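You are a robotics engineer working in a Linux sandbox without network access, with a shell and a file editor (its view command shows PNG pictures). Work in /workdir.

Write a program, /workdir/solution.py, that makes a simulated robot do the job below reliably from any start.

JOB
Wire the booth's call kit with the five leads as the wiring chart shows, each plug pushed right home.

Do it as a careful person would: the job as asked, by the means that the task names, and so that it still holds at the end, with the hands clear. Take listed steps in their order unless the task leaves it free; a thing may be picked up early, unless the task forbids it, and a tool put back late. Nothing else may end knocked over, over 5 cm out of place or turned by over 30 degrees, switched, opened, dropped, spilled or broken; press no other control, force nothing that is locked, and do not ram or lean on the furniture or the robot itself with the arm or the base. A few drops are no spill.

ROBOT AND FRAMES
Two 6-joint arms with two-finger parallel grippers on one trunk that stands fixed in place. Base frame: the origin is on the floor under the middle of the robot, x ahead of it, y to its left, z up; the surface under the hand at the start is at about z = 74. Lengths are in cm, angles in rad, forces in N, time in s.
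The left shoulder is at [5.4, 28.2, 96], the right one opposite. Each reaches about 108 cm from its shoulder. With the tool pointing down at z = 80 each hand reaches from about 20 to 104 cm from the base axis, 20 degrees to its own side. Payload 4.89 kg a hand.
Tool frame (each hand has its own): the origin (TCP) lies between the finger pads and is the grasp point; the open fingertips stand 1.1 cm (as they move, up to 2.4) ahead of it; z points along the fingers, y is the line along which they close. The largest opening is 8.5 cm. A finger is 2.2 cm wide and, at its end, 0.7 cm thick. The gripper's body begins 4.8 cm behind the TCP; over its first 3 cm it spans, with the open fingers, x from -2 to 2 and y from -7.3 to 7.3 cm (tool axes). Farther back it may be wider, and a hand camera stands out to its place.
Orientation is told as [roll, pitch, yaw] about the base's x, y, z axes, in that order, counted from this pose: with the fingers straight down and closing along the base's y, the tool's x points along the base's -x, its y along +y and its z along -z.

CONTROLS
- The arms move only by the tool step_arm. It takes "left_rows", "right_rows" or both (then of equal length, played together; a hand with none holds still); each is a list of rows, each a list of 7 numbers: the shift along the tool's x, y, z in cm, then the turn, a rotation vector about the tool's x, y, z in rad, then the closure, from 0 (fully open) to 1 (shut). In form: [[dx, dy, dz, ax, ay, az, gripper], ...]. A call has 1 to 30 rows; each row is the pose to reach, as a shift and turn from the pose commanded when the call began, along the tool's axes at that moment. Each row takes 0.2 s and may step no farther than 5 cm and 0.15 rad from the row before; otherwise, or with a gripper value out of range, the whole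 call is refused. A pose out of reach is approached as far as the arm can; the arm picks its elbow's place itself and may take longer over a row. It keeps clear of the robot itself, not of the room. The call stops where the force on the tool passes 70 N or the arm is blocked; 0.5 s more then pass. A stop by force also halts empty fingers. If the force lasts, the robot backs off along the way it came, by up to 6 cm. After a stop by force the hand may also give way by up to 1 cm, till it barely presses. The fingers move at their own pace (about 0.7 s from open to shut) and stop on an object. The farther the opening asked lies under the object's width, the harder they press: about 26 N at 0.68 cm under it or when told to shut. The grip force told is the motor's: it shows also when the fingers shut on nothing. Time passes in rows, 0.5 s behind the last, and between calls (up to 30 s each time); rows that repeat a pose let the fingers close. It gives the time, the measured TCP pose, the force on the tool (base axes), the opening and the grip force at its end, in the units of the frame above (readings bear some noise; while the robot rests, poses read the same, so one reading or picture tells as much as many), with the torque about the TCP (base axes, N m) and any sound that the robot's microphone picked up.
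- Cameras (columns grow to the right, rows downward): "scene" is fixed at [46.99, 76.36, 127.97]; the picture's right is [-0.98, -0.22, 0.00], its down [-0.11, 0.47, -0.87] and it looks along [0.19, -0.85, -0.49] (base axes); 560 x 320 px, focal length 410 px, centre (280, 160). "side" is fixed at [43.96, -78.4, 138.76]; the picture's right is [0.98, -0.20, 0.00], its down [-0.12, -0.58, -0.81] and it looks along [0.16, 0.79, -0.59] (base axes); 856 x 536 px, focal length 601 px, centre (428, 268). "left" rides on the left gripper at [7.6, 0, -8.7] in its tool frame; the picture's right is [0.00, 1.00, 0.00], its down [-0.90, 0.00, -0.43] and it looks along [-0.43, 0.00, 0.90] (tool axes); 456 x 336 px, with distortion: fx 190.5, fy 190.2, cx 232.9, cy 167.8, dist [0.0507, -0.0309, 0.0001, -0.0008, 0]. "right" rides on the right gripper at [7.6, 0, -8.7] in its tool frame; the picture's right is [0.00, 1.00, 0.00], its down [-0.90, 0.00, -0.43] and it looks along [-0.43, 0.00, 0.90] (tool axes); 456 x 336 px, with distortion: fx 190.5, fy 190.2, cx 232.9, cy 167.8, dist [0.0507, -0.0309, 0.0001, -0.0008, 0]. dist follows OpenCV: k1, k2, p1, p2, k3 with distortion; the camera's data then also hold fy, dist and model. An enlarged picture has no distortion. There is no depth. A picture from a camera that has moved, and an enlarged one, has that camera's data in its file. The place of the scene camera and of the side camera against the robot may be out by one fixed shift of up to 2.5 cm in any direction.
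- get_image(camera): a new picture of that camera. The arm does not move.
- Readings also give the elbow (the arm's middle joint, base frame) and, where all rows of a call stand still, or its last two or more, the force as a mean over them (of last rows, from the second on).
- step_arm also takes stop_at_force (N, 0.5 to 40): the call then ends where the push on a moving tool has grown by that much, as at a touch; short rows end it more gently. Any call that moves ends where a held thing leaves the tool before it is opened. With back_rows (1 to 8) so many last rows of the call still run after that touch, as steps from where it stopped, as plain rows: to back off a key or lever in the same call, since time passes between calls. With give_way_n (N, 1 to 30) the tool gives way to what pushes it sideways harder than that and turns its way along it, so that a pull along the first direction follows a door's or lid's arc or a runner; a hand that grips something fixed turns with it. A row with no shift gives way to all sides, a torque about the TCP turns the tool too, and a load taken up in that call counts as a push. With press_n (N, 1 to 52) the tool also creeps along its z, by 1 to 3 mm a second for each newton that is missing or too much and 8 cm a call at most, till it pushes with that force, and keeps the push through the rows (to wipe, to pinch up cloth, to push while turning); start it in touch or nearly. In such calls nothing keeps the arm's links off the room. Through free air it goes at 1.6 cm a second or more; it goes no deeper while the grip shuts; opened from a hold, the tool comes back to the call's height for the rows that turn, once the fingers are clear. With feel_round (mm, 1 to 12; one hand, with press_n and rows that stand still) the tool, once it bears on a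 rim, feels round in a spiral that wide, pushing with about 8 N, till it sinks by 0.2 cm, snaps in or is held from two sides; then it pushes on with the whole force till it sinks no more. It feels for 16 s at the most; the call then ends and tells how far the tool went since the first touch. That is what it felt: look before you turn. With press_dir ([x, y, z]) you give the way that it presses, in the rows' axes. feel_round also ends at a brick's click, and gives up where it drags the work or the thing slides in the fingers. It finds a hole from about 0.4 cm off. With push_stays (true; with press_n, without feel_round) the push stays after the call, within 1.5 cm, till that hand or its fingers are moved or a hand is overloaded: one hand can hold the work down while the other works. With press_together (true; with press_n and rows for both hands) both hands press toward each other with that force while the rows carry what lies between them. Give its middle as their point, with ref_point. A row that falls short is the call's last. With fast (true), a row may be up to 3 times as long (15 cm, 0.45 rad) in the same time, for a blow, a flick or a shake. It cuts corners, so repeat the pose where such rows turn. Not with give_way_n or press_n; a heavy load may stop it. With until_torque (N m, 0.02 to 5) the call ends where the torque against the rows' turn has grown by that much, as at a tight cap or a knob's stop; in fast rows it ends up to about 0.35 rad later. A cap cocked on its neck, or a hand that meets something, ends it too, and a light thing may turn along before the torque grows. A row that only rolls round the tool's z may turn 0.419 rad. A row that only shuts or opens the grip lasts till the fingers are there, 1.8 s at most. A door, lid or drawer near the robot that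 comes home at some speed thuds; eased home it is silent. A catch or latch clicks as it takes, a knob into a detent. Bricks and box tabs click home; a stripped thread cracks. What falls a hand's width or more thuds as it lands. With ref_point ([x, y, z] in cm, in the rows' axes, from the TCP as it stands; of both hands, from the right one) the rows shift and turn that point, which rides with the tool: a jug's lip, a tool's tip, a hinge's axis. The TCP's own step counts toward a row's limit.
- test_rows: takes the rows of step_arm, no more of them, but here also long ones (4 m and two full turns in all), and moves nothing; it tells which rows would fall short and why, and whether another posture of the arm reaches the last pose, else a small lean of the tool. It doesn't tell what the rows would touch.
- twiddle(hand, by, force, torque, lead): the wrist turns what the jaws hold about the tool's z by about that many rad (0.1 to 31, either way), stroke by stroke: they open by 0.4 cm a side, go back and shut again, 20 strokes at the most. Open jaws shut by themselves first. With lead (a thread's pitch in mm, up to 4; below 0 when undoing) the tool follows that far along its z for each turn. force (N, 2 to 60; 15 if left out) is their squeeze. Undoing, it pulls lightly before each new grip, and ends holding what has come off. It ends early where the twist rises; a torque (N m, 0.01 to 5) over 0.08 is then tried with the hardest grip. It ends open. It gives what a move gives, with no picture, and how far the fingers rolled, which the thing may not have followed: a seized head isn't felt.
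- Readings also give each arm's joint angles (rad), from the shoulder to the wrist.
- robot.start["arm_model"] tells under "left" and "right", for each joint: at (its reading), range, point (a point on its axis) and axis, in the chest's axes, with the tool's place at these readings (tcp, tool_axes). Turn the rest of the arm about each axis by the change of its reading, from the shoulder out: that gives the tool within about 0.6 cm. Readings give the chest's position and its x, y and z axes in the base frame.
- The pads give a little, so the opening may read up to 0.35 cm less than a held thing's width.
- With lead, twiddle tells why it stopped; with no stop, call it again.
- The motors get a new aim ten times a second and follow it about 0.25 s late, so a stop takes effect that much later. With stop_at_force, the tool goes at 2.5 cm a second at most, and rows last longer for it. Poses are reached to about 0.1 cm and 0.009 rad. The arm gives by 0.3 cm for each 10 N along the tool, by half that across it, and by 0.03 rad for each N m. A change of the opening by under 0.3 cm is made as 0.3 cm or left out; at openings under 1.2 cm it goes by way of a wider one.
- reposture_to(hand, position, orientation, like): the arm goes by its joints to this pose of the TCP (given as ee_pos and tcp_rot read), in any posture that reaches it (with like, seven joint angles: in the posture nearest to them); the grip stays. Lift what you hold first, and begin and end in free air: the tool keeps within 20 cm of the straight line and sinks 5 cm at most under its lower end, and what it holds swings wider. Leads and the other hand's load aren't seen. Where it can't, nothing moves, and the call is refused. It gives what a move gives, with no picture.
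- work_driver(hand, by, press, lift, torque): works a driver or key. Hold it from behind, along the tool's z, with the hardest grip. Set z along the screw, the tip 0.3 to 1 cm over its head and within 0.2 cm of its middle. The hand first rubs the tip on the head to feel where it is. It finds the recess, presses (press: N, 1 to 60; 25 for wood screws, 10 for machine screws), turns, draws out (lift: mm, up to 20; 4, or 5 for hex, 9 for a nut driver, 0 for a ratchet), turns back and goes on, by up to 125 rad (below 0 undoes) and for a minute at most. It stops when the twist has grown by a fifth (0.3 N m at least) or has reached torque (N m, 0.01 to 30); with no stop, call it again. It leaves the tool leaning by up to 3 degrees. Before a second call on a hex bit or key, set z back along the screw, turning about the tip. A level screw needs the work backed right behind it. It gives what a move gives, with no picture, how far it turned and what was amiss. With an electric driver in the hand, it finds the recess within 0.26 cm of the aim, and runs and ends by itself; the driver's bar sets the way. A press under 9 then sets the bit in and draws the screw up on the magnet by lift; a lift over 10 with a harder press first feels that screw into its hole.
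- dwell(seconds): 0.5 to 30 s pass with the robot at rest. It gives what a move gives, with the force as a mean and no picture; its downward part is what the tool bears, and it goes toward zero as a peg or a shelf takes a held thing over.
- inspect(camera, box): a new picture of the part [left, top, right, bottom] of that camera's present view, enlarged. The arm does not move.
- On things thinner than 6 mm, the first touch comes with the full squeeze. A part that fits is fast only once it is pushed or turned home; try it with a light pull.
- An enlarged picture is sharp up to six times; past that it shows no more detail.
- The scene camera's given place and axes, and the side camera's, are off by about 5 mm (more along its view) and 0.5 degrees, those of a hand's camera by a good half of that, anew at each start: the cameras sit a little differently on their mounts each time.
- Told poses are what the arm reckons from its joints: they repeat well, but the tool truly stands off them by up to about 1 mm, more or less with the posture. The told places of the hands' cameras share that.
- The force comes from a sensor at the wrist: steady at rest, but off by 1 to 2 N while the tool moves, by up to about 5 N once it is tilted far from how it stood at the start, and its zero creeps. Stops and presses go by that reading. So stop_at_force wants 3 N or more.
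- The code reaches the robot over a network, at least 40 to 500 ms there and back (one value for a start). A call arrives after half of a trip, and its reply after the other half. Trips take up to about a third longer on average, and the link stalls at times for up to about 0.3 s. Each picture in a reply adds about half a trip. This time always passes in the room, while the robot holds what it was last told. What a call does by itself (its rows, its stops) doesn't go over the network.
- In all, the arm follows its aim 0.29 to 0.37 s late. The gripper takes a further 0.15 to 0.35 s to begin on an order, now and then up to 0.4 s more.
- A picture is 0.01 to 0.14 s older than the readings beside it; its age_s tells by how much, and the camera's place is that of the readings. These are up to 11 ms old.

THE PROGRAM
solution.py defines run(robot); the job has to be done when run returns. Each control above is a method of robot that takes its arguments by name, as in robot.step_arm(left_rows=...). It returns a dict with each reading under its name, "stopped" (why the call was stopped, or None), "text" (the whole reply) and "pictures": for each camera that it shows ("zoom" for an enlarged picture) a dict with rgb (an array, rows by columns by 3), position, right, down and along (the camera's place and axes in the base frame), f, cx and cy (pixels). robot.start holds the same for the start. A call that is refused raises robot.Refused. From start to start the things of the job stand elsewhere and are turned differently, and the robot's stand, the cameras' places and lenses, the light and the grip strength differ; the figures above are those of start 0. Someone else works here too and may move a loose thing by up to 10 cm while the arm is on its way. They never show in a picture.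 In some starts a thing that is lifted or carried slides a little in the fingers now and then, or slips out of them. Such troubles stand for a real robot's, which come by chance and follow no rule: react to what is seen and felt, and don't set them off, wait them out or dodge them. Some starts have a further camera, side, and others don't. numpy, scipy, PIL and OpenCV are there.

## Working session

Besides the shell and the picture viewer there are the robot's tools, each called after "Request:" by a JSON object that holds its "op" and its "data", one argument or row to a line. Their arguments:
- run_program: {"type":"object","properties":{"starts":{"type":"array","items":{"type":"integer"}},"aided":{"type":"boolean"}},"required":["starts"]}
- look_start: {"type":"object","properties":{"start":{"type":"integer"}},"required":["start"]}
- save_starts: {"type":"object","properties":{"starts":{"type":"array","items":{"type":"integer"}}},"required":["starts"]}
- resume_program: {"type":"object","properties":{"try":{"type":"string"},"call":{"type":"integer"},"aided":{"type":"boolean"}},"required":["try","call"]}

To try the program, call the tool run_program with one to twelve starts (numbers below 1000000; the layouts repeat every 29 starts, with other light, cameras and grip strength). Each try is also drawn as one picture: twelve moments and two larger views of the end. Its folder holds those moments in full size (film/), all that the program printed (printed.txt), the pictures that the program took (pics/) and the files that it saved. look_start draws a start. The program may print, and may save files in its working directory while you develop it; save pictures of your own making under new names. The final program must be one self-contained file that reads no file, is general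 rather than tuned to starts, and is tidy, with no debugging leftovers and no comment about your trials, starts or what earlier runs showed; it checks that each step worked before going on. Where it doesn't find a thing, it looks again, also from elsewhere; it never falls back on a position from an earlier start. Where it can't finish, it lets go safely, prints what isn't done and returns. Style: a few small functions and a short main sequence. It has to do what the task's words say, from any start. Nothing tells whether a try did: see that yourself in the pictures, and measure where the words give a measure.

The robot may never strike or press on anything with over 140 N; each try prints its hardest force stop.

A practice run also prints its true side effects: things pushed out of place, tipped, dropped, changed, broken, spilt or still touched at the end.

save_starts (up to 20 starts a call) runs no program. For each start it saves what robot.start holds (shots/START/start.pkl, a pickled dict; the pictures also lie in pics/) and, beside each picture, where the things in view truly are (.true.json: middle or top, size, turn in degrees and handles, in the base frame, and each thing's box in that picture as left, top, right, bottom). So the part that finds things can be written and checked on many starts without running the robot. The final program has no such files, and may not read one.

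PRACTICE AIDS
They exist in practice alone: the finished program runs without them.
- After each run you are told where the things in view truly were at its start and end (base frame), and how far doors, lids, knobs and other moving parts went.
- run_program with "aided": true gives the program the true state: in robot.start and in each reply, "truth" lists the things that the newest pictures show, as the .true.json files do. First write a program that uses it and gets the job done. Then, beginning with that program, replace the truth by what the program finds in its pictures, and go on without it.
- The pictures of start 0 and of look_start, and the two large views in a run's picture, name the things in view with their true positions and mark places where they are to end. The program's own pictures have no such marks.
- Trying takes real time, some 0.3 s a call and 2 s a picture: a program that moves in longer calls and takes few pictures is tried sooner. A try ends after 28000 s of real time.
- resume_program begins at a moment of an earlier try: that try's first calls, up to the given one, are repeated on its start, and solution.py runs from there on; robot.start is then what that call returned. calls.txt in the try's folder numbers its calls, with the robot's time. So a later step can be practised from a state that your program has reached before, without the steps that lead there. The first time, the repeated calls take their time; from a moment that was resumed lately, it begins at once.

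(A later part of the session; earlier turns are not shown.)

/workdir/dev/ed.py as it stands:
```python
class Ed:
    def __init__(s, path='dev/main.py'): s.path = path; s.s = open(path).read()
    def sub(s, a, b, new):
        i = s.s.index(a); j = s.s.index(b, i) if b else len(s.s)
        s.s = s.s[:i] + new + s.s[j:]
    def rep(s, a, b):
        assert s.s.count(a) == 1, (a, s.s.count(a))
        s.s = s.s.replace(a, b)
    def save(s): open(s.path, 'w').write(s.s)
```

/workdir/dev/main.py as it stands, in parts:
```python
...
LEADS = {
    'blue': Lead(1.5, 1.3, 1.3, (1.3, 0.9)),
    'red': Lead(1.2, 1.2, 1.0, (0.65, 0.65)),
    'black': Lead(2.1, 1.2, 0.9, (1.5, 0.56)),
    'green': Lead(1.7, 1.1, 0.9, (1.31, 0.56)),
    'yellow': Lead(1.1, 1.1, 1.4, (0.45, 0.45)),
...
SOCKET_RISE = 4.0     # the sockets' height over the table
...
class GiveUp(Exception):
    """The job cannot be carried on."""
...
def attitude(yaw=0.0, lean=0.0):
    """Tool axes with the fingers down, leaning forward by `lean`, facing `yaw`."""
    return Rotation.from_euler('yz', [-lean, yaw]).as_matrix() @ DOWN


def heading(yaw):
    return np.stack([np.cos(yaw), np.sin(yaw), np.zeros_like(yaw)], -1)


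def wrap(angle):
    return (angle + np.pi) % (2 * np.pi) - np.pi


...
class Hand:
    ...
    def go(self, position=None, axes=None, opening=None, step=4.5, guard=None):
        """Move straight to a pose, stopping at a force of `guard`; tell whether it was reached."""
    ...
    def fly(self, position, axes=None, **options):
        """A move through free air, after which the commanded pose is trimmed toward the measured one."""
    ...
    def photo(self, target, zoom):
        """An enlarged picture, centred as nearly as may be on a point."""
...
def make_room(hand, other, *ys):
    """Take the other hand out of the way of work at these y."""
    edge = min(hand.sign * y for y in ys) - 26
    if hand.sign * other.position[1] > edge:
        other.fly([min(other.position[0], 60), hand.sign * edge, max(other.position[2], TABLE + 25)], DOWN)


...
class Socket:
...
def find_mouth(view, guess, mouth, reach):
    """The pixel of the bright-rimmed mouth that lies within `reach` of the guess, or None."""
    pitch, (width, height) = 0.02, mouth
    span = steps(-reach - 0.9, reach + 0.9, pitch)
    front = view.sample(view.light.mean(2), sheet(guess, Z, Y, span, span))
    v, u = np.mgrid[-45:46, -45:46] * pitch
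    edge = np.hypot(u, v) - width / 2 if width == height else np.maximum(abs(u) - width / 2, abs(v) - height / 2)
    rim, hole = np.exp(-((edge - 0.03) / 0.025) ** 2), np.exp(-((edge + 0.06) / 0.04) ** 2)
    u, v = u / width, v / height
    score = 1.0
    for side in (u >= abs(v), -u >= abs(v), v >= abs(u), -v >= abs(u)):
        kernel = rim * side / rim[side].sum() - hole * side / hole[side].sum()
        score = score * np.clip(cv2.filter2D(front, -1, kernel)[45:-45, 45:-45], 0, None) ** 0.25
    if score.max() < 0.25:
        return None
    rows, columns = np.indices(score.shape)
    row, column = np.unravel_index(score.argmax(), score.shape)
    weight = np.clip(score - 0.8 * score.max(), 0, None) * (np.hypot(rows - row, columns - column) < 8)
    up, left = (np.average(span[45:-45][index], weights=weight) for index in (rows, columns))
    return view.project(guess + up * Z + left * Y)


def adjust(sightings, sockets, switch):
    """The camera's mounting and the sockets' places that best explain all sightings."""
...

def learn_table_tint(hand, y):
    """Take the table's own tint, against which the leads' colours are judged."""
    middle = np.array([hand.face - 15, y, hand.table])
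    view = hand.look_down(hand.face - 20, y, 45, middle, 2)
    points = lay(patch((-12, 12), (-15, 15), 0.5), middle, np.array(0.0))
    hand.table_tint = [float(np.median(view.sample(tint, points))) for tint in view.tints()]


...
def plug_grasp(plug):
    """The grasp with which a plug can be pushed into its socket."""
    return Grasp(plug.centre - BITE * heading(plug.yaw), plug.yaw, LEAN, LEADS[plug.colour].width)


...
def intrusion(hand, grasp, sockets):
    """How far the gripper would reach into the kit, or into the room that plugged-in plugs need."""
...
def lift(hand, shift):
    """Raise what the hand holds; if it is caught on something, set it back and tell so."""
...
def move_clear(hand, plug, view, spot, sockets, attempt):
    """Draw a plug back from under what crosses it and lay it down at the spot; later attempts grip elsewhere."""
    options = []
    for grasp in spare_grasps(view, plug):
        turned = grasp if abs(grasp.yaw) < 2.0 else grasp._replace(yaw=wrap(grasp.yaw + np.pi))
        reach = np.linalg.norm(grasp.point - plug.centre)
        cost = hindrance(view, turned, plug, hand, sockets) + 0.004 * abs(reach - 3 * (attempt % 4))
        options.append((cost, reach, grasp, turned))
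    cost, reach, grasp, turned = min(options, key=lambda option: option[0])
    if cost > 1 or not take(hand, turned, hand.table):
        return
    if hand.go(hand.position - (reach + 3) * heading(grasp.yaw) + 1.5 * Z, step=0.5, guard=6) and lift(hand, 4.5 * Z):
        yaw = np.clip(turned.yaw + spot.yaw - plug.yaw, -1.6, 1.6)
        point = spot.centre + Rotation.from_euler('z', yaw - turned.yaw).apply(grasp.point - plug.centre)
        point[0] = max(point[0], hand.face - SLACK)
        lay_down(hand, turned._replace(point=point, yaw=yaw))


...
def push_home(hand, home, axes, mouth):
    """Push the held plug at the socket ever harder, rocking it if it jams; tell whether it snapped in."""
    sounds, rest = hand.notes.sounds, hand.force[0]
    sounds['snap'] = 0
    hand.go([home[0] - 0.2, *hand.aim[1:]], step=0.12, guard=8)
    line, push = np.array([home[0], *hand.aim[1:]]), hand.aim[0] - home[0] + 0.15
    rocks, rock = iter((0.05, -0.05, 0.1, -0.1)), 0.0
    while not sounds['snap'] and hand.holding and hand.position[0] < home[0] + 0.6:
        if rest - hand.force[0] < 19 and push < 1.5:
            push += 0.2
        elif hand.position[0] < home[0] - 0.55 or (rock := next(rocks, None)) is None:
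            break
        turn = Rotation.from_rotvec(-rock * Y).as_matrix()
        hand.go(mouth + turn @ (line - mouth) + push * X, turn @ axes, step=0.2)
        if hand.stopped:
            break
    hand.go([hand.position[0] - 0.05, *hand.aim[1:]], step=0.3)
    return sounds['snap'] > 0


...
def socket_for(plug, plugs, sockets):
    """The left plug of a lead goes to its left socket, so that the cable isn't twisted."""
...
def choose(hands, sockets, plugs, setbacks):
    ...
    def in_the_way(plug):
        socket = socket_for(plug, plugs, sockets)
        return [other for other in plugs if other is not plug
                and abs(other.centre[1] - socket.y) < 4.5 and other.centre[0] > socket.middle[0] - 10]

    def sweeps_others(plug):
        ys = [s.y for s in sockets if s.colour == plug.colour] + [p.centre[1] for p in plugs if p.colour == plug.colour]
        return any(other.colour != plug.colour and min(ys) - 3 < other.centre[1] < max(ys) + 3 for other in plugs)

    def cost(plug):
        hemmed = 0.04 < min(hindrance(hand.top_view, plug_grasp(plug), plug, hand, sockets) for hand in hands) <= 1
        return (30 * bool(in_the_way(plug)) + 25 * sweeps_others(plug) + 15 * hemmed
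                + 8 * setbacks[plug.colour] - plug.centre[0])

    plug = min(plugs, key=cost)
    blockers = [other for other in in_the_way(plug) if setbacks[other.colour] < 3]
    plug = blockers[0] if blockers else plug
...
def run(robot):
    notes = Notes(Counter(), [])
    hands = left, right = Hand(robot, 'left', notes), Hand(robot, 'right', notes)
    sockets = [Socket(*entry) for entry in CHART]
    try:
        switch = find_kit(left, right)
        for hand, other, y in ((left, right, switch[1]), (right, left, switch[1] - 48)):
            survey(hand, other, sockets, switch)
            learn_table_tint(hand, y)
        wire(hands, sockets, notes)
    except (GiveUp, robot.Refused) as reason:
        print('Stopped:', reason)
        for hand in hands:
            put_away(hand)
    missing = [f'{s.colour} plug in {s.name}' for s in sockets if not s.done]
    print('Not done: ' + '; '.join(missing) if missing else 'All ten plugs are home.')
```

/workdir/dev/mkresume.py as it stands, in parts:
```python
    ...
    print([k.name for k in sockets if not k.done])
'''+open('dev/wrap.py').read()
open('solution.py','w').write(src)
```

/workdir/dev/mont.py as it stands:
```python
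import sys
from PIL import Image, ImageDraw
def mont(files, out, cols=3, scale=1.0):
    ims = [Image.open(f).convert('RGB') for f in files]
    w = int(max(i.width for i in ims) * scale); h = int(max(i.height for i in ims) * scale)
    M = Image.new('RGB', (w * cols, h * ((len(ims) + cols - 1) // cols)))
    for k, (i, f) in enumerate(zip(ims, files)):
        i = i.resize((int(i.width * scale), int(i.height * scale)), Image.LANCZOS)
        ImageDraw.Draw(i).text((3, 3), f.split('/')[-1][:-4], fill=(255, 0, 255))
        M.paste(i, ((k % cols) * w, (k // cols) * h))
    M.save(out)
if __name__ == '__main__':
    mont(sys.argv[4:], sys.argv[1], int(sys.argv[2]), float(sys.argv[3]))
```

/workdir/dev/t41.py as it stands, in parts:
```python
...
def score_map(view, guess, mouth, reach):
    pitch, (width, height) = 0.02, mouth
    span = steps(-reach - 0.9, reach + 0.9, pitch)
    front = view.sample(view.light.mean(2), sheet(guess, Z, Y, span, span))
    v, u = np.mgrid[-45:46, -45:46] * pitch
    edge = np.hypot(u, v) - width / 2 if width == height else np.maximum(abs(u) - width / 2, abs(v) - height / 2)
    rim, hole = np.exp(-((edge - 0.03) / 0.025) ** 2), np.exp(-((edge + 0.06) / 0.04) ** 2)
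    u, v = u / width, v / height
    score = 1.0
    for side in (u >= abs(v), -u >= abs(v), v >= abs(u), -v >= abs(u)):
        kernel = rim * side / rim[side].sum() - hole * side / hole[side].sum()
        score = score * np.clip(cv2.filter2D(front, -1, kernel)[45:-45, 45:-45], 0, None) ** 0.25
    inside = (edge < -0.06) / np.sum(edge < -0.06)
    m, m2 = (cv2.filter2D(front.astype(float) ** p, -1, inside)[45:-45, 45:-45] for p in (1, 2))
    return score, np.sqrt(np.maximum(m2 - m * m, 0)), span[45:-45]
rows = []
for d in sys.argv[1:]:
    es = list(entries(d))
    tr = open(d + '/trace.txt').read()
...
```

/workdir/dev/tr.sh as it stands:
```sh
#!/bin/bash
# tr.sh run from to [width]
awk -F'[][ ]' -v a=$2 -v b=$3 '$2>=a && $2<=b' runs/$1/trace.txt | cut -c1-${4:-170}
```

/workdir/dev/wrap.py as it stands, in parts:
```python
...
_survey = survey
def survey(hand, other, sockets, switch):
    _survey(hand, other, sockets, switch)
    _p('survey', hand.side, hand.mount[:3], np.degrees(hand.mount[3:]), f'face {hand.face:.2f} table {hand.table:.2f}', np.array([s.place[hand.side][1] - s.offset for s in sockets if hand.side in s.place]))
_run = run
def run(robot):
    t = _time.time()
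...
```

View /workdir/v/m.png

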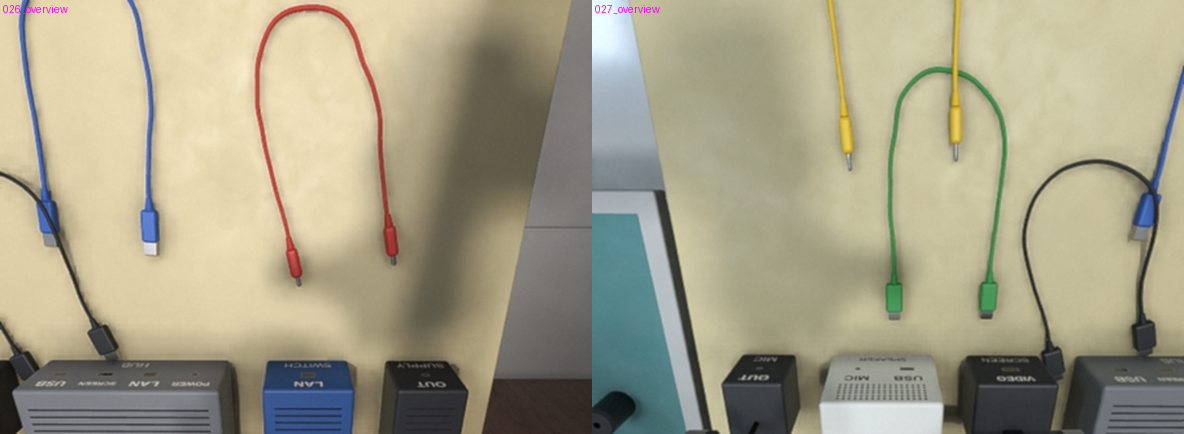

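```bash
cd /workdir && cat > dev/e40.py <<'E'
from ed import Ed
e = Ed()
e.rep('''"""The pixel of the bright-rimmed mouth that lies within `reach` of the guess, or None."""''',
      '''"""The pixel of the bright-rimmed, evenly dark mouth that lies within `reach` of the guess, or None."""''')
e.rep('''    if score.max() < 0.25:
        return None
''', '''    inside = (edge < -0.06) / np.sum(edge < -0.06)
    mean, square = (cv2.filter2D(front.astype(float) ** power, -1, inside)[45:-45, 45:-45] for power in (1, 2))
    score = score - np.sqrt(np.maximum(square - mean ** 2, 0))
    if score.max() < 0.18:
        return None
''')
e.sub('def survey(', 'def learn_table_tint', '''def sight_sockets(hand, key, sockets, switch):
    """Calibrate the hand's camera on the key socket, then measure all these sockets; None if one isn't seen."""
    places, sightings = {s: switch + s.offset * Y for s in sockets}, []
    hand.mount = np.zeros(6)
    hand.fly(places[key] + (-14, 0, 16), attitude(0, 0.4))

    def sight(socket, yaw, lean, back, up):
        nonlocal places
        hand.fly(places[socket] - back * heading(yaw) + up * Z, attitude(yaw, lean))
        view = hand.photo(places[socket], 6)
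        pixel = find_mouth(view, places[socket], LEADS[socket.colour].mouth, 1.5 if len(sightings) < 3 else 0.9)
        if pixel is not None:
            sightings.append((socket, view, pixel))
            hand.mount, places = adjust(sightings, sockets, switch)
        return pixel is not None

    stances = ((0, 0.7, 9, 5), (0.6, 0.5, 9, 5), (-0.6, 0.5, 9, 5), (0, 0.3, 14, 10), (0, 0.05, 6, 6))
    seen = (sum(sight(key, *stance) for stance in stances) >= 4
            and all(any(sight(socket, *stance) for stance in ((0, 0.25, 6, 4), *stances)) for socket in sockets[::-1]))
    hand.fly(hand.position + (-6, 0, 16))
    return places if seen else None


def survey(hand, other, sockets, switch):
    """Measure the sockets on the hand's side, trying one key socket after another; tell where the switch truly is."""
    mine = [s for s in sockets if hand.sign * (switch[1] + s.offset) > -12][::hand.sign]
    make_room(hand, other, switch[1] + mine[-1].offset)
    for key in [s for s in mine[2:] if s.colour in ('blue', 'green')] * 2:
        if places := sight_sockets(hand, key, mine, switch):
            for socket in mine:
                socket.place[hand.side] = places[socket]
            hand.face, hand.table = places[key][0], places[key][2] - SOCKET_RISE
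            return places[key] - key.offset * Y
    raise GiveUp(f'the {hand.side} hand did not find its sockets')


''')
e.rep('''        for hand, other, y in ((left, right, switch[1]), (right, left, switch[1] - 48)):
            survey(hand, other, sockets, switch)
            learn_table_tint(hand, y)
''', '''        for hand, other, offset in ((left, right, 0), (right, left, -48)):
            switch = survey(hand, other, sockets, switch)
            learn_table_tint(hand, switch[1] + offset)
''')
e.rep('''        elif hand.position[0] < home[0] - 0.55 or (rock := next(rocks, None)) is None:
            break
''', '''        elif hand.position[0] > home[0] - 0.55 and (rock := next(rocks, None)):
            push -= 0.2
        else:
            break
''')
e.rep('''    if hand.go(hand.position - (reach + 3) * heading(grasp.yaw) + 1.5 * Z, step=0.5, guard=6) and lift(hand, 4.5 * Z):
''', '''    start, ahead = hand.position, heading(grasp.yaw)
    if not hand.go(start - (reach + 3) * ahead + 1.5 * Z, step=0.5, guard=6):
        room = hand.face - 8 - plug.centre[0]
        hand.go(start + np.clip(room, 0, 4.5) * ahead + 0.2 * Z, step=0.5, guard=6)
    elif lift(hand, 4.5 * Z):
''')
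e.rep('''    """Draw a plug back from under what crosses it and lay it down at the spot; later attempts grip elsewhere."""
''', '''    """Draw a plug back from under what crosses it and lay it down at the spot, or push it through if it catches."""
''')
e.rep('''        return (30 * bool(in_the_way(plug)) + 25 * sweeps_others(plug) + 15 * hemmed
                + 8 * setbacks[plug.colour] - plug.centre[0])

    plug = min(plugs, key=cost)
''', '''        just_cleared = setbacks[plug.colour] == 1
        return (30 * bool(in_the_way(plug)) + 25 * sweeps_others(plug) + 15 * hemmed - 20 * just_cleared
                + 8 * setbacks[plug.colour] - plug.centre[0])

    for plug in plugs:
        if setbacks[plug.colour] < 2 and intrusion(hands[0], plug_grasp(plug), sockets) > 0.5:
            return plug, socket_for(plug, plugs, sockets), True
    plug = min(plugs, key=cost)
''')
e.save()
w = Ed('dev/wrap.py')
w.rep('''    _survey(hand, other, sockets, switch)
''', '''    r = _survey(hand, other, sockets, switch)
''')
w.rep('''if hand.side in s.place]))
''', '''if hand.side in s.place]))
    return r
''')
w.save()
E
python dev/e40.py && cat dev/mkresume.py && cat dev/sm.py | head -50
```

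```text
import sys,re,pickle,numpy as np
d=sys.argv[1]
log=pickle.load(open(d+'/log.pkl','rb')); T=open(d+'/trace.txt').read()
st={}
for side in ('left','right'):
    e=[e for e in log if e['side']==side and e['tint']][0]
    ys=re.search(r'survey '+side+r'.*table [\d.]+ \[(.*)\]',T)[1].split()
    st[side]=dict(mount=list(map(float,e['mount'])),tint=e['tint'],face=float(e['face']),table=float(e['table']),ys=list(map(float,ys)))
todo=sys.argv[2].split(',')
src=open('dev/main.py').read()+f'''

_ST={st!r}
def run(robot):
    notes = Notes(Counter(), [])
    robot.start=dict(robot.start); robot.start['pictures']={{k:robot.get_image(camera=k)['pictures'][k] for k in ('left','right')}}
    hands = Hand(robot, 'left', notes), Hand(robot, 'right', notes)
    sockets = [Socket(*entry) for entry in CHART]
    for h in hands:
        s=_ST[h.side]; h.mount=np.array(s['mount']); h.table_tint=s['tint']; h.face=s['face']; h.table=s['table']; h.opening=4.0
        mine=sockets[:len(s['ys'])] if h.side=='left' else sockets[-len(s['ys']):]
        for k,y in zip(mine,s['ys']): k.place[h.side]=np.array([h.face,y+k.offset,h.table+4])
    for i,k in enumerate(sockets): k.done=str(i) not in {todo!r}
    wire(hands, sockets, notes)
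    print([k.name for k in sockets if not k.done])
'''+open('dev/wrap.py').read()
open('solution.py','w').write(src)
import sys, re, glob
# compact anomaly summary of run folders
for d in sys.argv[1:]:
    L = open(d + '/trace.txt').read().split('\n')
    print('=====', d, L[-2][:60])
    ok = 0
    for i, l in enumerate(L):
        show = False
        if 'connect -> True' in l: ok += 1
        if re.search(r'-> (False|None|\[None)', l) and not re.search('lay_down|move_clear|check_|push_home', l): show = True
        if re.search(r'> (move_clear|push_again|roll_flat|reseat)', l): show = True
        if re.search(r'heard: (?!snap$)', l): show = True
        if 'STOP' in l and not re.search(r' (insert|take|lay_down|push_home) [lr] ', l): show = True
        m = re.search(r'truth \d+ \w+ plug \[(.*)\] (\S+) (\S+)', l)
        if m:
            v = [float(x) for x in m[1].split()]
            if abs(v[0]) > 0.45 or abs(v[2]) > 0.13 or abs(float(m[3]) - 90) > 3.5: show = True
        if show: print(l[:190])
    print('connected', ok)
```

```bash
cd /workdir && dev/tr.sh 021_start246 318 328 150 && python dev/mkresume.py runs/021_start246 5
```

```text
[318 532s]       push_home l [64.29, 19.0, 80.07] [0.0, -0.199, 0.001] F [-0.4, -0.2, -0.9] w 1.49 36.4 
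[318 532s] push_home left [64.22 19.02 80.07] lean0.20 [66.52 19.16 78.01] -> True
[318 532s] insert left [-3.12  0.14  2.73] [66.52 19.16 78.01] 1.300 -> True
[318 532s] connect -> True
[323 538s] plug_in_socket left SWITCH: LAN -> blue(64.93,19.17,0;0.85)
[327 542s] overview -> [green(53.19,0.42,42;0.87)]
[327 542s] choose -> [green(53.19,0.42,42;0.87) HUB: USB False]
```

Request:
{"op": "resume_program", "data": {
  "try": "021_start246",
  "call": 323,
  "aided": true
}}

```text
start 246: the program ran to its end; ended at 1351 s after 496 calls; force stops 1, the hardest at 70 N; side effects: none; picture: runs/022_start246/film.png
truly, at the start (base frame, cm): blue lead middle [45.6, 0.9, 74.5]; blue plug middle [52.9, 12.1, 74.6], turned -57.0 degrees; blue plug middle [57.9, 3.6, 74.7], turned -51.0 degrees; red lead middle [44.3, 20.6, 74.3]; red plug middle [53.0, 30.0, 74.6], turned -65.0 degrees; red plug middle [57.1, 21.4, 74.6], turned -65.0 degrees; black lead middle [49.1, -6.1, 74.3]; black plug middle [60.8, -1.2, 74.6], turned -86.0 degrees; black plug middle [61.0, -10.7, 74.6], turned -89.0 degrees; green lead middle [47.7, -8.9, 74.5]; green plug middle [60.0, -5.1, 74.5], turned -93.0 degrees; green plug middle [58.9, -14.6, 74.5], turned -97.0 degrees; yellow lead middle [49.8, -42.6, 74.3]; yellow plug middle [62.1, -38.4, 74.5], turned -93.0 degrees; yellow plug middle [61.6, -48.0, 74.5], turned -93.0 degrees; wiring chart middle [90.6, 11.2, 87.3], turned -92.0 degrees
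truly, at the end (base frame, cm): blue lead middle [60.6, 4.0, 78.0]; blue plug middle [65.0, 18.9, 78.0], turned -86.0 degrees; blue plug middle [64.9, 2.8, 78.0], turned -90.0 degrees; red lead middle [54.6, 19.7, 75.9]; red plug middle [64.9, 31.0, 78.0], turned -90.0 degrees; red plug middle [65.0, 7.4, 78.0], turned -90.0 degrees; black lead middle [58.1, -7.9, 76.9]; black plug middle [64.9, -1.7, 78.0], turned -91.0 degrees; black plug middle [64.9, -17.5, 78.0], turned -89.0 degrees; green lead middle [54.2, -17.3, 75.9]; green plug middle [64.9, -6.4, 78.0], turned -88.0 degrees; green plug middle [65.0, -28.0, 78.0], turned -90.0 degrees; yellow lead middle [53.2, -37.8, 76.0]; yellow plug middle [65.1, -33.0, 78.0], turned -90.0 degrees; yellow plug middle [65.1, -43.0, 78.0], turned -90.0 degrees; tap bonnet middle [73.0, -61.0, 76.3], turned -90.0 degrees
[]
```

```bash
cd /workdir && ls runs | tail -3 && grep -v "push_home\|insert\|midline\|truth\|plug_in_socket\|choose\|overview" runs/022_start246/trace.txt | cut -c1-170
```

```text
021_start258
021_start259
022_start246
[9 547s] close_look right green(53.15,0.37,42;0.86)  -> [green(53.52,0.19,39;0.90) #2]
[9 547s] hindrance #2 G(53.3,0.0,39,l0.2,w1.7) green(53.52,0.19,39;0.90) right  -> 0.315
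[9 547s] > move_clear right green(53.52,0.19,39;0.90) #2 green(53.52,-5.69,39;0.90)  0
[14 558s] take right G(46.9,-9.0,66,l0.0,w0.4) 73.986 -> True
[15 560s]       move_clear r [45.68, -11.76, 76.86] [0.002, -0.012, 1.157] F [1.9, 2.1, 0.2] w 0.24 36.6 STOP
[16 564s] move_clear -> None
[27 581s] close_look right green(53.54,2.61,75;0.95)  -> [green(53.89,2.47,73;0.96) #5]
[27 581s] hindrance #5 G(53.8,2.2,73,l0.2,w1.7) green(53.89,2.47,73;0.96) right  -> 0.067
[27 581s] > move_clear right green(53.89,2.47,73;0.96) #5 green(54.52,-6.39,52;0.96)  1
[31 590s]       take r [51.77, -3.67, 76.46] [-0.002, 0.004, 1.187] F [-0.1, -0.3, 0.7] w 1.32 0.1 STOP
[32 592s] take right G(51.8,-3.7,68,l0.0,w0.4) 73.986 -> True
[33 595s]       move_clear r [49.86, -8.66, 77.36] [-0.003, 0.002, 1.187] F [2.5, 2.9, -0.1] w 0.24 35.9 STOP
[34 600s] move_clear -> None
[37 605s]       let_go r [52.81, 0.3, 93.87] [-0.003, 0.004, 1.189] F [-0.5, -0.3, -0.5] w 4.03 0.0  heard: thud
[45 616s] close_look right green(51.83,3.70,90;0.95)  -> [green(52.19,3.65,90;0.96) #8]
[45 616s] hindrance #8 G(52.2,3.4,90,l0.2,w1.7) green(52.19,3.65,90;0.96) right  -> 0.001
[45 616s] > connect right green(52.19,3.65,90;0.96) HUB: USB green(54.52,-7.31,52;0.96)
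[50 628s] take right G(52.2,3.4,90,l0.2,w1.7) 73.986 -> True
[52 636s]       connect r [57.46, -4.9, 82.49] [0.009, -0.207, 0.229] F [0.9, 3.9, -0.8] w 1.68 36.0 STOP
[52 636s] > lay_down right G(54.3,-7.5,52,l0.2,w1.7)
[53 637s]       lay_down r [56.91, -5.31, 82.53] [0.004, -0.206, 0.349] F [-0.7, 0.1, -0.4] w 1.68 35.8 STOP
[54 640s]       lay_down r [56.53, -5.74, 78.58] [0.005, -0.213, 0.351] F [0.5, 1.1, 0.0] w 1.68 35.8 STOP
[54 640s] lay_down -> None
[54 640s] connect -> False
[57 645s]       let_go r [56.24, -5.77, 94.0] [0.007, -0.208, 0.349] F [0.3, 0.2, 0.3] w 4.03 0.1  heard: pop
[89 684s] close_look right black(63.16,4.42,28;0.87)  -> [black(63.41,4.17,29;0.91) #22]
[89 684s] hindrance #22 G(63.2,4.0,29,l0.2,w2.1) black(63.41,4.17,29;0.91) right  -> 4.130
[89 684s] > move_clear right black(63.41,4.17,29;0.91) #22 black(47.52,-1.28,29;0.91)  0
[93 693s]       take r [58.2, 0.5, 76.91] [-0.002, -0.002, 0.867] F [-0.2, -1.1, 2.1] w 1.27 0.2 STOP
[94 695s] take right G(58.2,0.4,50,l0.0,w0.4) 73.986 -> True
[96 702s] > lay_down right G(42.3,-5.0,50,l0.0,w0.4)
[98 710s]       lay_down r [42.3, -5.09, 76.79] [0.004, 0.002, 0.868] F [0.1, -0.8, 0.9] w 0.24 36.2 STOP
[98 710s] lay_down -> None
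[98 710s] move_clear -> None
[109 727s] close_look right green(57.69,-4.56,53;0.95)  -> [green(57.57,-4.76,53;0.99) #25]
[109 727s] hindrance #25 G(57.4,-5.0,53,l0.2,w1.7) green(57.57,-4.76,53;0.99) right  -> 0.000
[109 727s] > connect right green(57.57,-4.76,53;0.99) HUB: USB green(50.52,-8.31,52;0.99)
[114 737s] take right G(57.4,-5.0,53,l0.2,w1.7) 73.986 -> True
[129 761s] connect -> True
[141 775s] close_look right black(42.48,-2.65,157;0.72)  -> [black(42.99,-2.34,-174;0.91) #30]
[141 775s] hindrance #30 G(43.3,-2.3,-174,l0.2,w2.1) black(42.99,-2.34,-174;0.91) right  -> 0.000
[141 775s] > move_clear right black(42.99,-2.34,-174;0.91) #30 black(46.52,-2.04,-52;0.91)  1
[146 784s] take right G(45.0,-2.1,6,l0.0,w2.1) 73.986 -> True
[148 790s] > lay_down right G(46.5,-0.0,92,l0.0,w2.1)
[150 796s] lay_down -> None
[150 796s] move_clear -> None
[153 801s]       let_go r [46.23, -0.12, 94.03] [-0.004, -0.002, 1.595] F [-0.4, -0.8, -0.2] w 4.01 0.1  heard: thud
[161 813s] close_look right black(50.57,-0.23,-163;0.84)  -> [black(51.15,-0.10,-164;0.84) #33]
[161 813s] hindrance #33 G(51.4,-0.0,-164,l0.2,w2.1) black(51.15,-0.10,-164;0.84) right  -> 0.295
[161 813s] > move_clear right black(51.15,-0.10,-164;0.84) #33 black(54.52,-6.25,-52;0.84)  2
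[166 822s] take right G(53.1,0.5,16,l0.0,w2.1) 73.986 -> True
[168 828s] > lay_down right G(54.5,-4.3,92,l0.0,w2.1)
[170 835s] lay_down -> None
[170 835s] move_clear -> None
[181 852s] close_look right black(50.84,-5.48,-133;0.85)  -> [black(51.46,-5.30,-129;0.83) #36]
[181 852s] hindrance #36 G(51.7,-5.1,-129,l0.2,w2.1) black(51.46,-5.30,-129;0.83) right  -> 0.102
[181 852s] > move_clear right black(51.46,-5.30,-129;0.83) #36 black(47.52,-1.99,-52;0.83)  3
[185 861s]       take r [51.7, -5.08, 76.74] [0.0, 0.002, 0.885] F [-0.4, -0.7, 0.9] w 2.95 0.3 STOP
[186 863s] take right G(51.7,-5.1,51,l0.0,w2.1) 73.986 -> True
[188 868s] > lay_down right G(47.5,-1.7,92,l0.0,w2.1)
[190 875s]       lay_down r [47.4, -1.65, 76.73] [-0.005, 0.0, 1.597] F [0.0, 0.1, 0.6] w 2.4 36.0 STOP
[190 875s] lay_down -> None
[190 875s] move_clear -> None
[230 925s] close_look right black(47.31,-0.88,-106;0.59)  -> [black(47.67,-0.89,-106;0.64) #53]
[230 925s] hindrance #53 G(47.8,-0.6,-106,l0.2,w2.1) black(47.67,-0.89,-106;0.64) right  -> 0.000
[230 925s] > connect right black(47.67,-0.89,-106;0.64) HUB: SCREEN black(54.52,1.29,-52;0.64)
[235 937s] take right G(47.8,-0.6,-106,l0.2,w2.1) 73.986 -> True
[235 937s] connect -> False
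[276 987s] close_look right black(47.36,-0.80,-109;0.59)  -> [black(47.83,-0.86,-107;0.64) #71]
[276 987s] hindrance #71 G(47.9,-0.6,-107,l0.2,w2.1) black(47.83,-0.86,-107;0.64) right  -> 0.050
[276 987s] > connect right black(47.83,-0.86,-107;0.64) HUB: SCREEN black(54.52,1.29,-52;0.64)
[281 998s] take right G(47.9,-0.6,-107,l0.2,w2.1) 73.986 -> True
[281 998s] connect -> False
[322 1052s] close_look right black(47.49,-0.91,-108;0.59)  -> [black(47.93,-0.91,-108;0.64) #89]
[322 1052s] hindrance #89 G(48.0,-0.6,-108,l0.2,w2.1) black(47.93,-0.91,-108;0.64) right  -> 0.100
[322 1052s] > move_clear right black(47.93,-0.91,-108;0.64) #89 black(54.52,1.95,-52;0.64)  6
[327 1063s] take right G(48.0,-0.6,-108,l0.0,w2.1) 73.986 -> True
[329 1068s] > lay_down right G(54.3,2.2,-52,l0.0,w2.1)
[331 1075s] lay_down -> None
[331 1075s] move_clear -> None
[342 1090s] close_look right black(54.41,-0.40,-95;0.81)  -> [black(54.78,-0.44,-94;0.84) #92]
[342 1090s] hindrance #92 G(54.8,-0.1,-94,l0.2,w2.1) black(54.78,-0.44,-94;0.84) right  -> 0.235
[342 1090s] > move_clear right black(54.78,-0.44,-94;0.84) #92 black(47.52,-0.45,-52;0.84)  7
[346 1100s]       take r [55.29, 6.08, 76.83] [0.0, 0.003, -1.6] F [-0.3, -1.1, 0.8] w 1.27 0.2 STOP
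[347 1101s] take right G(55.2,6.0,-92,l0.0,w0.4) 73.986 -> True
[348 1106s]       move_clear r [55.54, 15.53, 78.24] [0.0, 0.003, -1.599] F [-0.1, -1.7, -0.3] w 0.29 35.9  heard: pop
[349 1109s] > lay_down right G(43.5,4.6,-49,l0.0,w0.4)
[351 1120s]       lay_down r [43.37, 4.59, 76.73] [0.0, -0.001, -0.864] F [-0.7, -1.3, 1.0] w 0.31 35.6 STOP
[351 1120s] lay_down -> None
[351 1120s] move_clear -> None
[384 1160s] close_look right black(64.77,-12.21,-51;0.91)  -> [black(64.78,-12.20,-50;0.95) #105]
[384 1160s] hindrance #105 G(64.6,-12.0,-50,l0.2,w2.1) black(64.78,-12.20,-50;0.95) right  -> 3.698
[384 1160s] > move_clear right black(64.78,-12.20,-50;0.95) #105 black(54.52,-14.51,-50;0.95)  8
[388 1169s]       take r [59.09, -3.5, 76.46] [0.002, 0.003, -0.752] F [-0.8, -1.0, 0.7] w 1.32 0.1 STOP
[389 1170s] take right G(59.0,-3.5,-43,l0.0,w0.4) 73.986 -> True
[391 1179s] > lay_down right G(48.8,-5.8,-43,l0.0,w0.4)
[393 1188s] lay_down -> None
[393 1188s] move_clear -> None
[404 1203s] close_look right black(57.89,-6.27,27;0.89)  -> [black(58.55,-6.60,26;0.71) #108]
[404 1203s] hindrance #108 G(58.3,-6.7,26,l0.2,w2.1) black(58.55,-6.60,26;0.71) right  -> 1.962
[404 1203s] > move_clear right black(58.55,-6.60,26;0.71) #108 black(54.52,-14.51,26;0.71)  9
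[409 1213s] take right G(52.4,-7.6,-17,l0.0,w0.4) 73.986 -> True
[411 1220s] > lay_down right G(48.4,-15.5,-17,l0.0,w0.4)
[413 1229s]       lay_down r [48.49, -15.47, 76.8] [0.0, -0.002, -0.305] F [-0.5, -0.8, 1.2] w 0.31 36.4 STOP
[413 1229s] lay_down -> None
[413 1229s] move_clear -> None
[422 1241s] close_look right black(54.84,-15.46,12;0.86)  -> [black(54.75,-15.48,12;0.93) #111]
[422 1241s] hindrance #111 G(54.5,-15.5,12,l0.2,w2.1) black(54.75,-15.48,12;0.93) right  -> 0.000
[422 1241s] > connect right black(54.75,-15.48,12;0.93) SCREEN: VIDEO black(54.52,-19.51,12;0.93)
[427 1250s] take right G(54.5,-15.5,12,l0.2,w2.1) 73.986 -> True
[438 1270s] connect -> True
[450 1286s] close_look right black(54.31,6.21,-13;0.76)  -> [black(54.53,6.04,-10;0.86) #116]
[450 1286s] hindrance #116 G(54.2,6.1,-10,l0.2,w2.1) black(54.53,6.04,-10;0.86) right  -> 0.000
[450 1286s] > connect right black(54.53,6.04,-10;0.86) HUB: SCREEN black(53.52,-5.71,-10;0.86)
[455 1295s] take right G(54.2,6.1,-10,l0.2,w2.1) 73.986 -> True
[468 1319s] connect -> True
[496 1351s] real time 1327
```

```bash
cd /workdir && for f in $(grep -l "heard:.*pop" runs/01[3-9]*/trace.txt runs/02*/trace.txt); do echo "== $f"; grep -v "push_home\|insert\|midline\|truth\|plug_in_socket\|choose\|overview\|hindrance\|close_look" $f | grep -B4 -m1 "heard:.*pop" | cut -c1-150; done
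```

```text
== runs/013_start22/trace.txt
[287 471s] connect -> True
[299 487s] > connect right green(67.26,-18.27,-19;0.76) HUB: USB [ 69.34 -11.26  74.26]
[304 497s] take right G(67.0,-18.2,-19,l0.2,w1.7) 73.991 -> True
[315 519s] connect -> True
[318 524s]       let_go r [76.49, -11.32, 93.96] [0.0, -0.206, -0.002] F [1.1, 2.2, 0.1] w 4.01 0.0  heard: pop
== runs/013_start24/trace.txt
[267 421s] connect -> True
[278 434s] > connect right green(71.23,-16.50,5;0.85) SPEAKER: USB [ 74.42 -27.93  74.33]
[283 443s] take right G(70.9,-16.5,5,l0.2,w1.7) 73.996 -> True
[294 467s] connect -> True
[297 472s]       let_go r [81.41, -28.05, 94.06] [-0.003, -0.206, -0.005] F [-0.1, -0.7, -0.1] w 4.03 0.2  heard: pop, pop
== runs/013_start27/trace.txt
[201 318s] take left G(63.4,6.2,-27,l0.2,w1.2) 73.984 -> True
[212 338s] connect -> True
[223 352s] > connect right green(58.71,-20.63,-10;0.79) SPEAKER: USB [ 59.46 -32.99  74.28]
[228 361s] take right G(58.4,-20.6,-10,l0.2,w1.7) 73.961 -> True
[230 370s]       connect r [63.21, -32.98, 82.66] [0.002, -0.201, -0.004] F [0.0, 0.0, -1.0] w 1.69 27.5  heard: pop
== runs/014_start63/trace.txt
[395 685s]       lay_down r [48.78, -6.01, 82.14] [0.005, -0.007, -0.127] F [3.5, -0.3, -1.6] w 0.35 28.1 STOP
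[396 688s]       lay_down r [48.47, -5.96, 79.97] [0.0, -0.005, -0.12] F [5.2, 0.3, -0.9] w 0.35 27.6 STOP
[396 688s] lay_down -> None
[396 688s] move_clear -> None
[398 696s]       let_go r [48.01, -6.01, 83.09] [0.003, 0.002, -0.117] F [-0.3, 0.0, -1.4] w 1.8 0.1  heard: pop
== runs/015_start105/trace.txt
[832 1299s]       take l [63.74, 4.3, 76.62] [0.002, -0.199, 0.426] F [0.6, -0.2, 0.7] w 1.63 35.6 STOP stopped in row 1 (left hand): the held thing l
[832 1299s] take left G(64.2,4.5,24,l0.2,w1.7) 73.991 -> True
[833 1300s]       connect l [63.73, 4.28, 78.71] [0.002, -0.199, 0.426] F [-1.1, -1.0, 0.8] w 1.73 35.7 STOP
[837 1308s] > lay_down left G(64.2,0.6,0,l0.2,w1.7)
[839 1314s]       lay_down l [63.84, 0.68, 76.91] [0.0, -0.196, 0.003] F [-0.3, -1.5, 2.7] w 1.67 36.0 STOP heard: pop
== runs/015_start109/trace.txt
[603 946s] connect -> False
[615 961s] > move_clear right green(69.86,-8.86,17;0.98) #101 [ 69.54 -12.76  74.33]  6
[619 968s]       take r [65.6, -10.11, 76.45] [0.0, -0.002, 0.26] F [-0.6, 0.0, 0.3] w 1.27 0.1 STOP
[620 970s] take right G(65.5,-10.1,15,l0.0,w0.4) 74.020 -> True
[621 973s]       move_clear r [61.83, -11.19, 77.26] [-0.004, -0.005, 0.262] F [-0.3, -0.1, 0.0] w 0.24 43.0 STOP heard: pop
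== runs/015_start110/trace.txt
[373 544s] move_clear -> None
[382 553s] > move_clear right yellow(72.32,-12.28,-46;0.96) #87 [ 67.49 -14.1   74.29]  4
[386 561s]       take r [69.21, -9.06, 76.53] [-0.004, 0.005, -0.799] F [0.1, -0.6, -0.2] w 1.24 0.0 STOP
[387 562s] take right G(69.2,-9.0,-46,l0.0,w0.4) 74.053 -> True
[388 566s]       move_clear r [64.08, -3.63, 77.97] [-0.004, 0.007, -0.799] F [0.2, -0.8, -1.2] w 0.32 27.7  heard: pop
== runs/015_start113/trace.txt
[345 603s] take left G(60.9,9.2,12,l0.2,w1.7) 74.004 -> True
[356 627s] connect -> True
[390 670s] > move_clear right green(80.78,-17.42,-18;0.85) #94 [ 69.52 -18.49  74.3 ]  0
[395 681s] take right G(75.5,-15.8,-16,l0.0,w0.4) 74.028 -> True
[396 682s]       move_clear r [75.31, -15.71, 76.53] [-0.004, -0.004, -0.268] F [0.1, 1.3, 1.4] w 0.31 29.5 STOP heard: pop, thud
== runs/018_start109/trace.txt
[279 436s] take left G(72.0,5.0,28,l0.2,w1.5) 74.020 -> True
[289 456s] connect -> True
[301 472s] > move_clear right blue(76.34,-8.72,-16;0.99) #72 blue(69.52,-2.90,-16;0.99)  0
[306 482s] take right G(67.1,-6.6,-11,l0.0,w0.4) 74.029 -> True
[307 483s]       move_clear r [66.5, -6.48, 76.57] [0.002, -0.004, -0.199] F [-1.1, -0.2, -0.6] w 0.32 42.8 STOP heard: pop
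== runs/018_start110/trace.txt
[432 651s]       lay_down r [65.06, -12.64, 76.79] [0.004, -0.003, -0.831] F [0.9, 0.3, -1.0] w 1.12 28.4 STOP
[432 651s] lay_down -> None
[432 651s] move_clear -> None
[441 661s] > connect right yellow(68.36,-11.64,-39;0.96) SPEAKER: MIC yellow(69.49,-18.12,-39;0.96)
[445 668s]       take r [67.77, -11.17, 76.9] [0.002, -0.199, -0.675] F [1.0, -0.9, 2.6] w 2.0 0.1  heard: pop
== runs/018_start113/trace.txt
[302 527s] connect -> True
[313 541s] > connect right green(68.88,-6.98,-19;0.96) SPEAKER: USB green(69.54,-18.02,-19;0.96)
[318 555s] take right G(68.6,-6.9,-19,l0.2,w1.7) 73.999 -> True
[319 556s]       connect r [68.15, -6.8, 77.03] [0.002, -0.197, -0.325] F [-0.4, -0.2, 3.3] w 1.77 31.2 STOP
[320 563s]       connect r [73.24, -17.89, 82.71] [0.002, -0.206, -0.005] F [0.6, 1.4, 1.3] w 1.77 31.8  heard: pop
== runs/018_start208/trace.txt
[314 490s] take right G(59.1,-4.0,-15,l0.0,w0.4) 73.980 -> True
[315 495s]       move_clear r [50.89, -1.88, 77.68] [0.003, -0.004, -0.255] F [1.3, 0.1, -0.7] w 0.32 32.0 STOP
[316 498s] > lay_down right G(46.3,-6.9,-15,l0.0,w0.4)
[317 500s]       lay_down r [49.56, -4.27, 82.27] [0.003, -0.009, -0.262] F [3.0, -0.4, -1.0] w 0.32 31.4 STOP
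[318 502s]       lay_down r [48.99, -4.01, 79.53] [-0.002, 0.004, -0.253] F [-0.1, 0.7, -0.5] w 0.32 32.0 STOP heard: pop
== runs/020_start113/trace.txt
[50 818s] > lay_down right G(66.5,6.1,-71,l0.0,w0.4)
[52 826s]       lay_down r [66.83, 5.74, 77.62] [0.004, -0.002, -1.241] F [2.6, -1.3, 1.3] w 0.24 31.8 STOP
[52 826s] lay_down -> None
[52 826s] move_clear -> None
[55 831s]       let_go r [66.58, 5.78, 93.94] [0.002, 0.0, -1.243] F [-0.3, 0.5, 0.6] w 3.94 0.1  heard: pop
== runs/021_start237/trace.txt
[310 470s]       take r [59.11, -4.07, 76.46] [-0.002, 0.0, -0.264] F [0.0, 0.2, 0.6] w 1.28 0.1 STOP
[311 472s] take right G(59.0,-4.1,-15,l0.0,w0.4) 73.941 -> True
[312 476s]       move_clear r [50.77, -1.92, 77.65] [-0.002, -0.002, -0.262] F [0.6, 0.3, 0.0] w 0.32 28.0 STOP
[312 476s] move_clear -> None
[315 481s]       let_go r [50.72, -2.06, 93.87] [-0.002, -0.004, -0.264] F [0.0, 0.8, -0.2] w 4.0 0.0  heard: pop
== runs/021_start246/trace.txt
[516 862s]       move_clear r [48.86, -8.89, 76.78] [-0.002, -0.005, 0.956] F [2.1, 1.4, 0.2] w 0.24 35.9 STOP
[516 862s] move_clear -> None
[526 875s] > move_clear right green(53.64,-2.87,49;0.94) #113 green(54.52,-8.13,49;0.94)  13
[531 886s] take right G(50.7,-6.3,51,l0.0,w0.4) 73.986 -> True
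[532 890s]       move_clear r [46.1, -12.15, 77.85] [0.0, 0.004, 0.892] F [0.1, -1.1, -0.7] w 0.24 36.0  heard: pop
== runs/022_start246/trace.txt
[53 637s]       lay_down r [56.91, -5.31, 82.53] [0.004, -0.206, 0.349] F [-0.7, 0.1, -0.4] w 1.68 35.8 STOP
[54 640s]       lay_down r [56.53, -5.74, 78.58] [0.005, -0.213, 0.351] F [0.5, 1.1, 0.0] w 1.68 35.8 STOP
[54 640s] lay_down -> None
[54 640s] connect -> False
[57 645s]       let_go r [56.24, -5.77, 94.0] [0.007, -0.208, 0.349] F [0.3, 0.2, 0.3] w 4.03 0.1  heard: pop
```

```bash
cd /workdir && sed -n 310,317p runs/021_start237/calls.txt && cat > solution.py <<'E'
import numpy as np, cv2
def run(robot):
    def shot(tag):
        for cam in ('right', 'scene', 'side'):
            try:
                p = robot.get_image(camera=cam)['pictures'][cam]
                if cam != 'right':
                    ax = np.column_stack([p[n] for n in ('right', 'down', 'along')])
                    l = (np.array([56, -2, 79.]) - p['position']) @ ax
                    u, v = l[:2] / l[2] * p['f'] + (p['cx'], p['cy'])
                    w = 20 * p['f'] / l[2]
                    p = robot.inspect(camera=cam, box=[int(u - w), int(v - w * .6), int(u + w), int(v + w * .6)])['pictures']['zoom']
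                cv2.imwrite(f'{tag}_{cam}.png', p['rgb'][..., ::-1])
            except robot.Refused as e:
                print(cam, e)
    def step(dz, g):
        r = robot.step_arm(right_rows=[[0, 0, -dz / 2, 0, 0, 0, g], [0, 0, -dz, 0, 0, 0, g]])
        print(r['right_ee_pos'], r['right_ft_force'], r['right_grip_width'], [l for l in r['text'].splitlines() if 'heard' in l or 'stopped' in l])
    shot('a')
    step(0, 1 - 1.8 / 8.5)
    step(3, 1 - 1.8 / 8.5)
    shot('b')
    step(2, 1 - 4 / 8.5)
    step(2, 1 - 4 / 8.5)
    shot('c')
    for k in range(4): step(2, 1 - 4 / 8.5)
    shot('d')
E
```

```text
310 470.3 s step_arm
311 471.6 s step_arm
312 476.3 s step_arm
313 477.9 s step_arm
314 479.4 s step_arm
315 480.7 s step_arm
316 483.0 s step_arm
317 483.1 s inspect
```

Request:
{"op": "resume_program", "data": {
  "try": "021_start237",
  "call": 312,
  "aided": true
}}

```text
start 237: the program ran to its end; ended at 490 s after 28 calls; force stops 0; side effects: none; picture: runs/023_start237/film.png
truly, at the start (base frame, cm): blue lead middle [40.1, 5.1, 74.3]; blue plug middle [52.5, 8.8, 74.6], turned -95.0 degrees; blue plug middle [51.6, -0.8, 74.6], turned -95.0 degrees; red lead middle [43.2, 24.6, 74.3]; red plug middle [53.7, 31.9, 74.6], turned -77.0 degrees; red plug middle [55.8, 22.6, 74.6], turned -77.0 degrees; black lead middle [54.4, -5.7, 74.6]; black plug middle [64.0, 2.1, 74.6], turned -72.0 degrees; black plug middle [67.1, -7.0, 74.6], turned -72.0 degrees; green lead middle [48.1, -19.7, 74.3]; green plug middle [59.8, -14.8, 74.5], turned -89.0 degrees; green plug middle [60.0, -24.4, 74.5], turned -89.0 degrees; yellow lead middle [33.2, -24.9, 73.8]; yellow plug middle [44.8, -19.1, 74.6], turned -85.0 degrees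; yellow plug middle [45.6, -28.7, 74.5], turned -85.0 degrees; wiring chart middle [92.8, 16.7, 87.3], turned -91.0 degrees
truly, at the end (base frame, cm): blue lead middle [53.6, 15.7, 76.0]; blue plug middle [65.1, 24.0, 78.0], turned -90.0 degrees; blue plug middle [65.1, 7.8, 78.0], turned -90.0 degrees; red lead middle [54.6, 24.2, 75.9]; red plug middle [65.0, 36.0, 78.0], turned -90.0 degrees; red plug middle [65.0, 12.4, 78.0], turned -90.0 degrees; black lead middle [51.5, 4.0, 75.3]; black plug middle [64.9, 3.2, 78.0], turned -91.0 degrees; black plug middle [58.7, -4.6, 74.6], turned -110.0 degrees; green lead middle [52.2, -10.8, 75.2]; green plug middle [60.6, 0.8, 74.6], turned -74.0 degrees; green plug middle [64.8, -22.6, 78.0], turned -100.0 degrees; yellow lead middle [53.3, -32.8, 76.0]; yellow plug middle [65.2, -28.0, 78.0], turned -90.0 degrees; yellow plug middle [65.2, -38.0, 78.0], turned -90.0 degrees
[50.82, -1.96, 77.62] [1.9, -0.4, 0.3] 1.77 []
[50.85, -1.97, 80.63] [2.0, -0.7, -0.8] 1.77 []
[50.8, -1.94, 82.62] [-0.1, 0.6, -0.2] 3.96 ['heard: pop']
[50.82, -1.95, 84.57] [0.1, 1.4, -0.3] 4.0 []
[50.78, -1.94, 86.62] [-0.3, 0.8, -1.1] 4.0 []
[50.77, -1.97, 88.6] [0.1, 0.0, 0.1] 4.0 []
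[50.8, -1.96, 90.62] [-0.6, 1.3, -0.5] 4.0 []
[50.79, -1.93, 92.61] [-0.6, 0.5, -0.1] 4.0 []
```

```bash
cd /workdir && rm -f v/m.png; python dev/mont.py v/m.png 3 0.8 runs/023_start237/[abc]_*.png; ls runs/023_start237
```

```text
a_right.png
a_scene.png
a_side.png
b_right.png
b_scene.png
b_side.png
c_right.png
c_scene.png
c_side.png
calls.txt
d_right.png
d_scene.png
d_side.png
film
film.png
pics
printed.txt
solution.py
```

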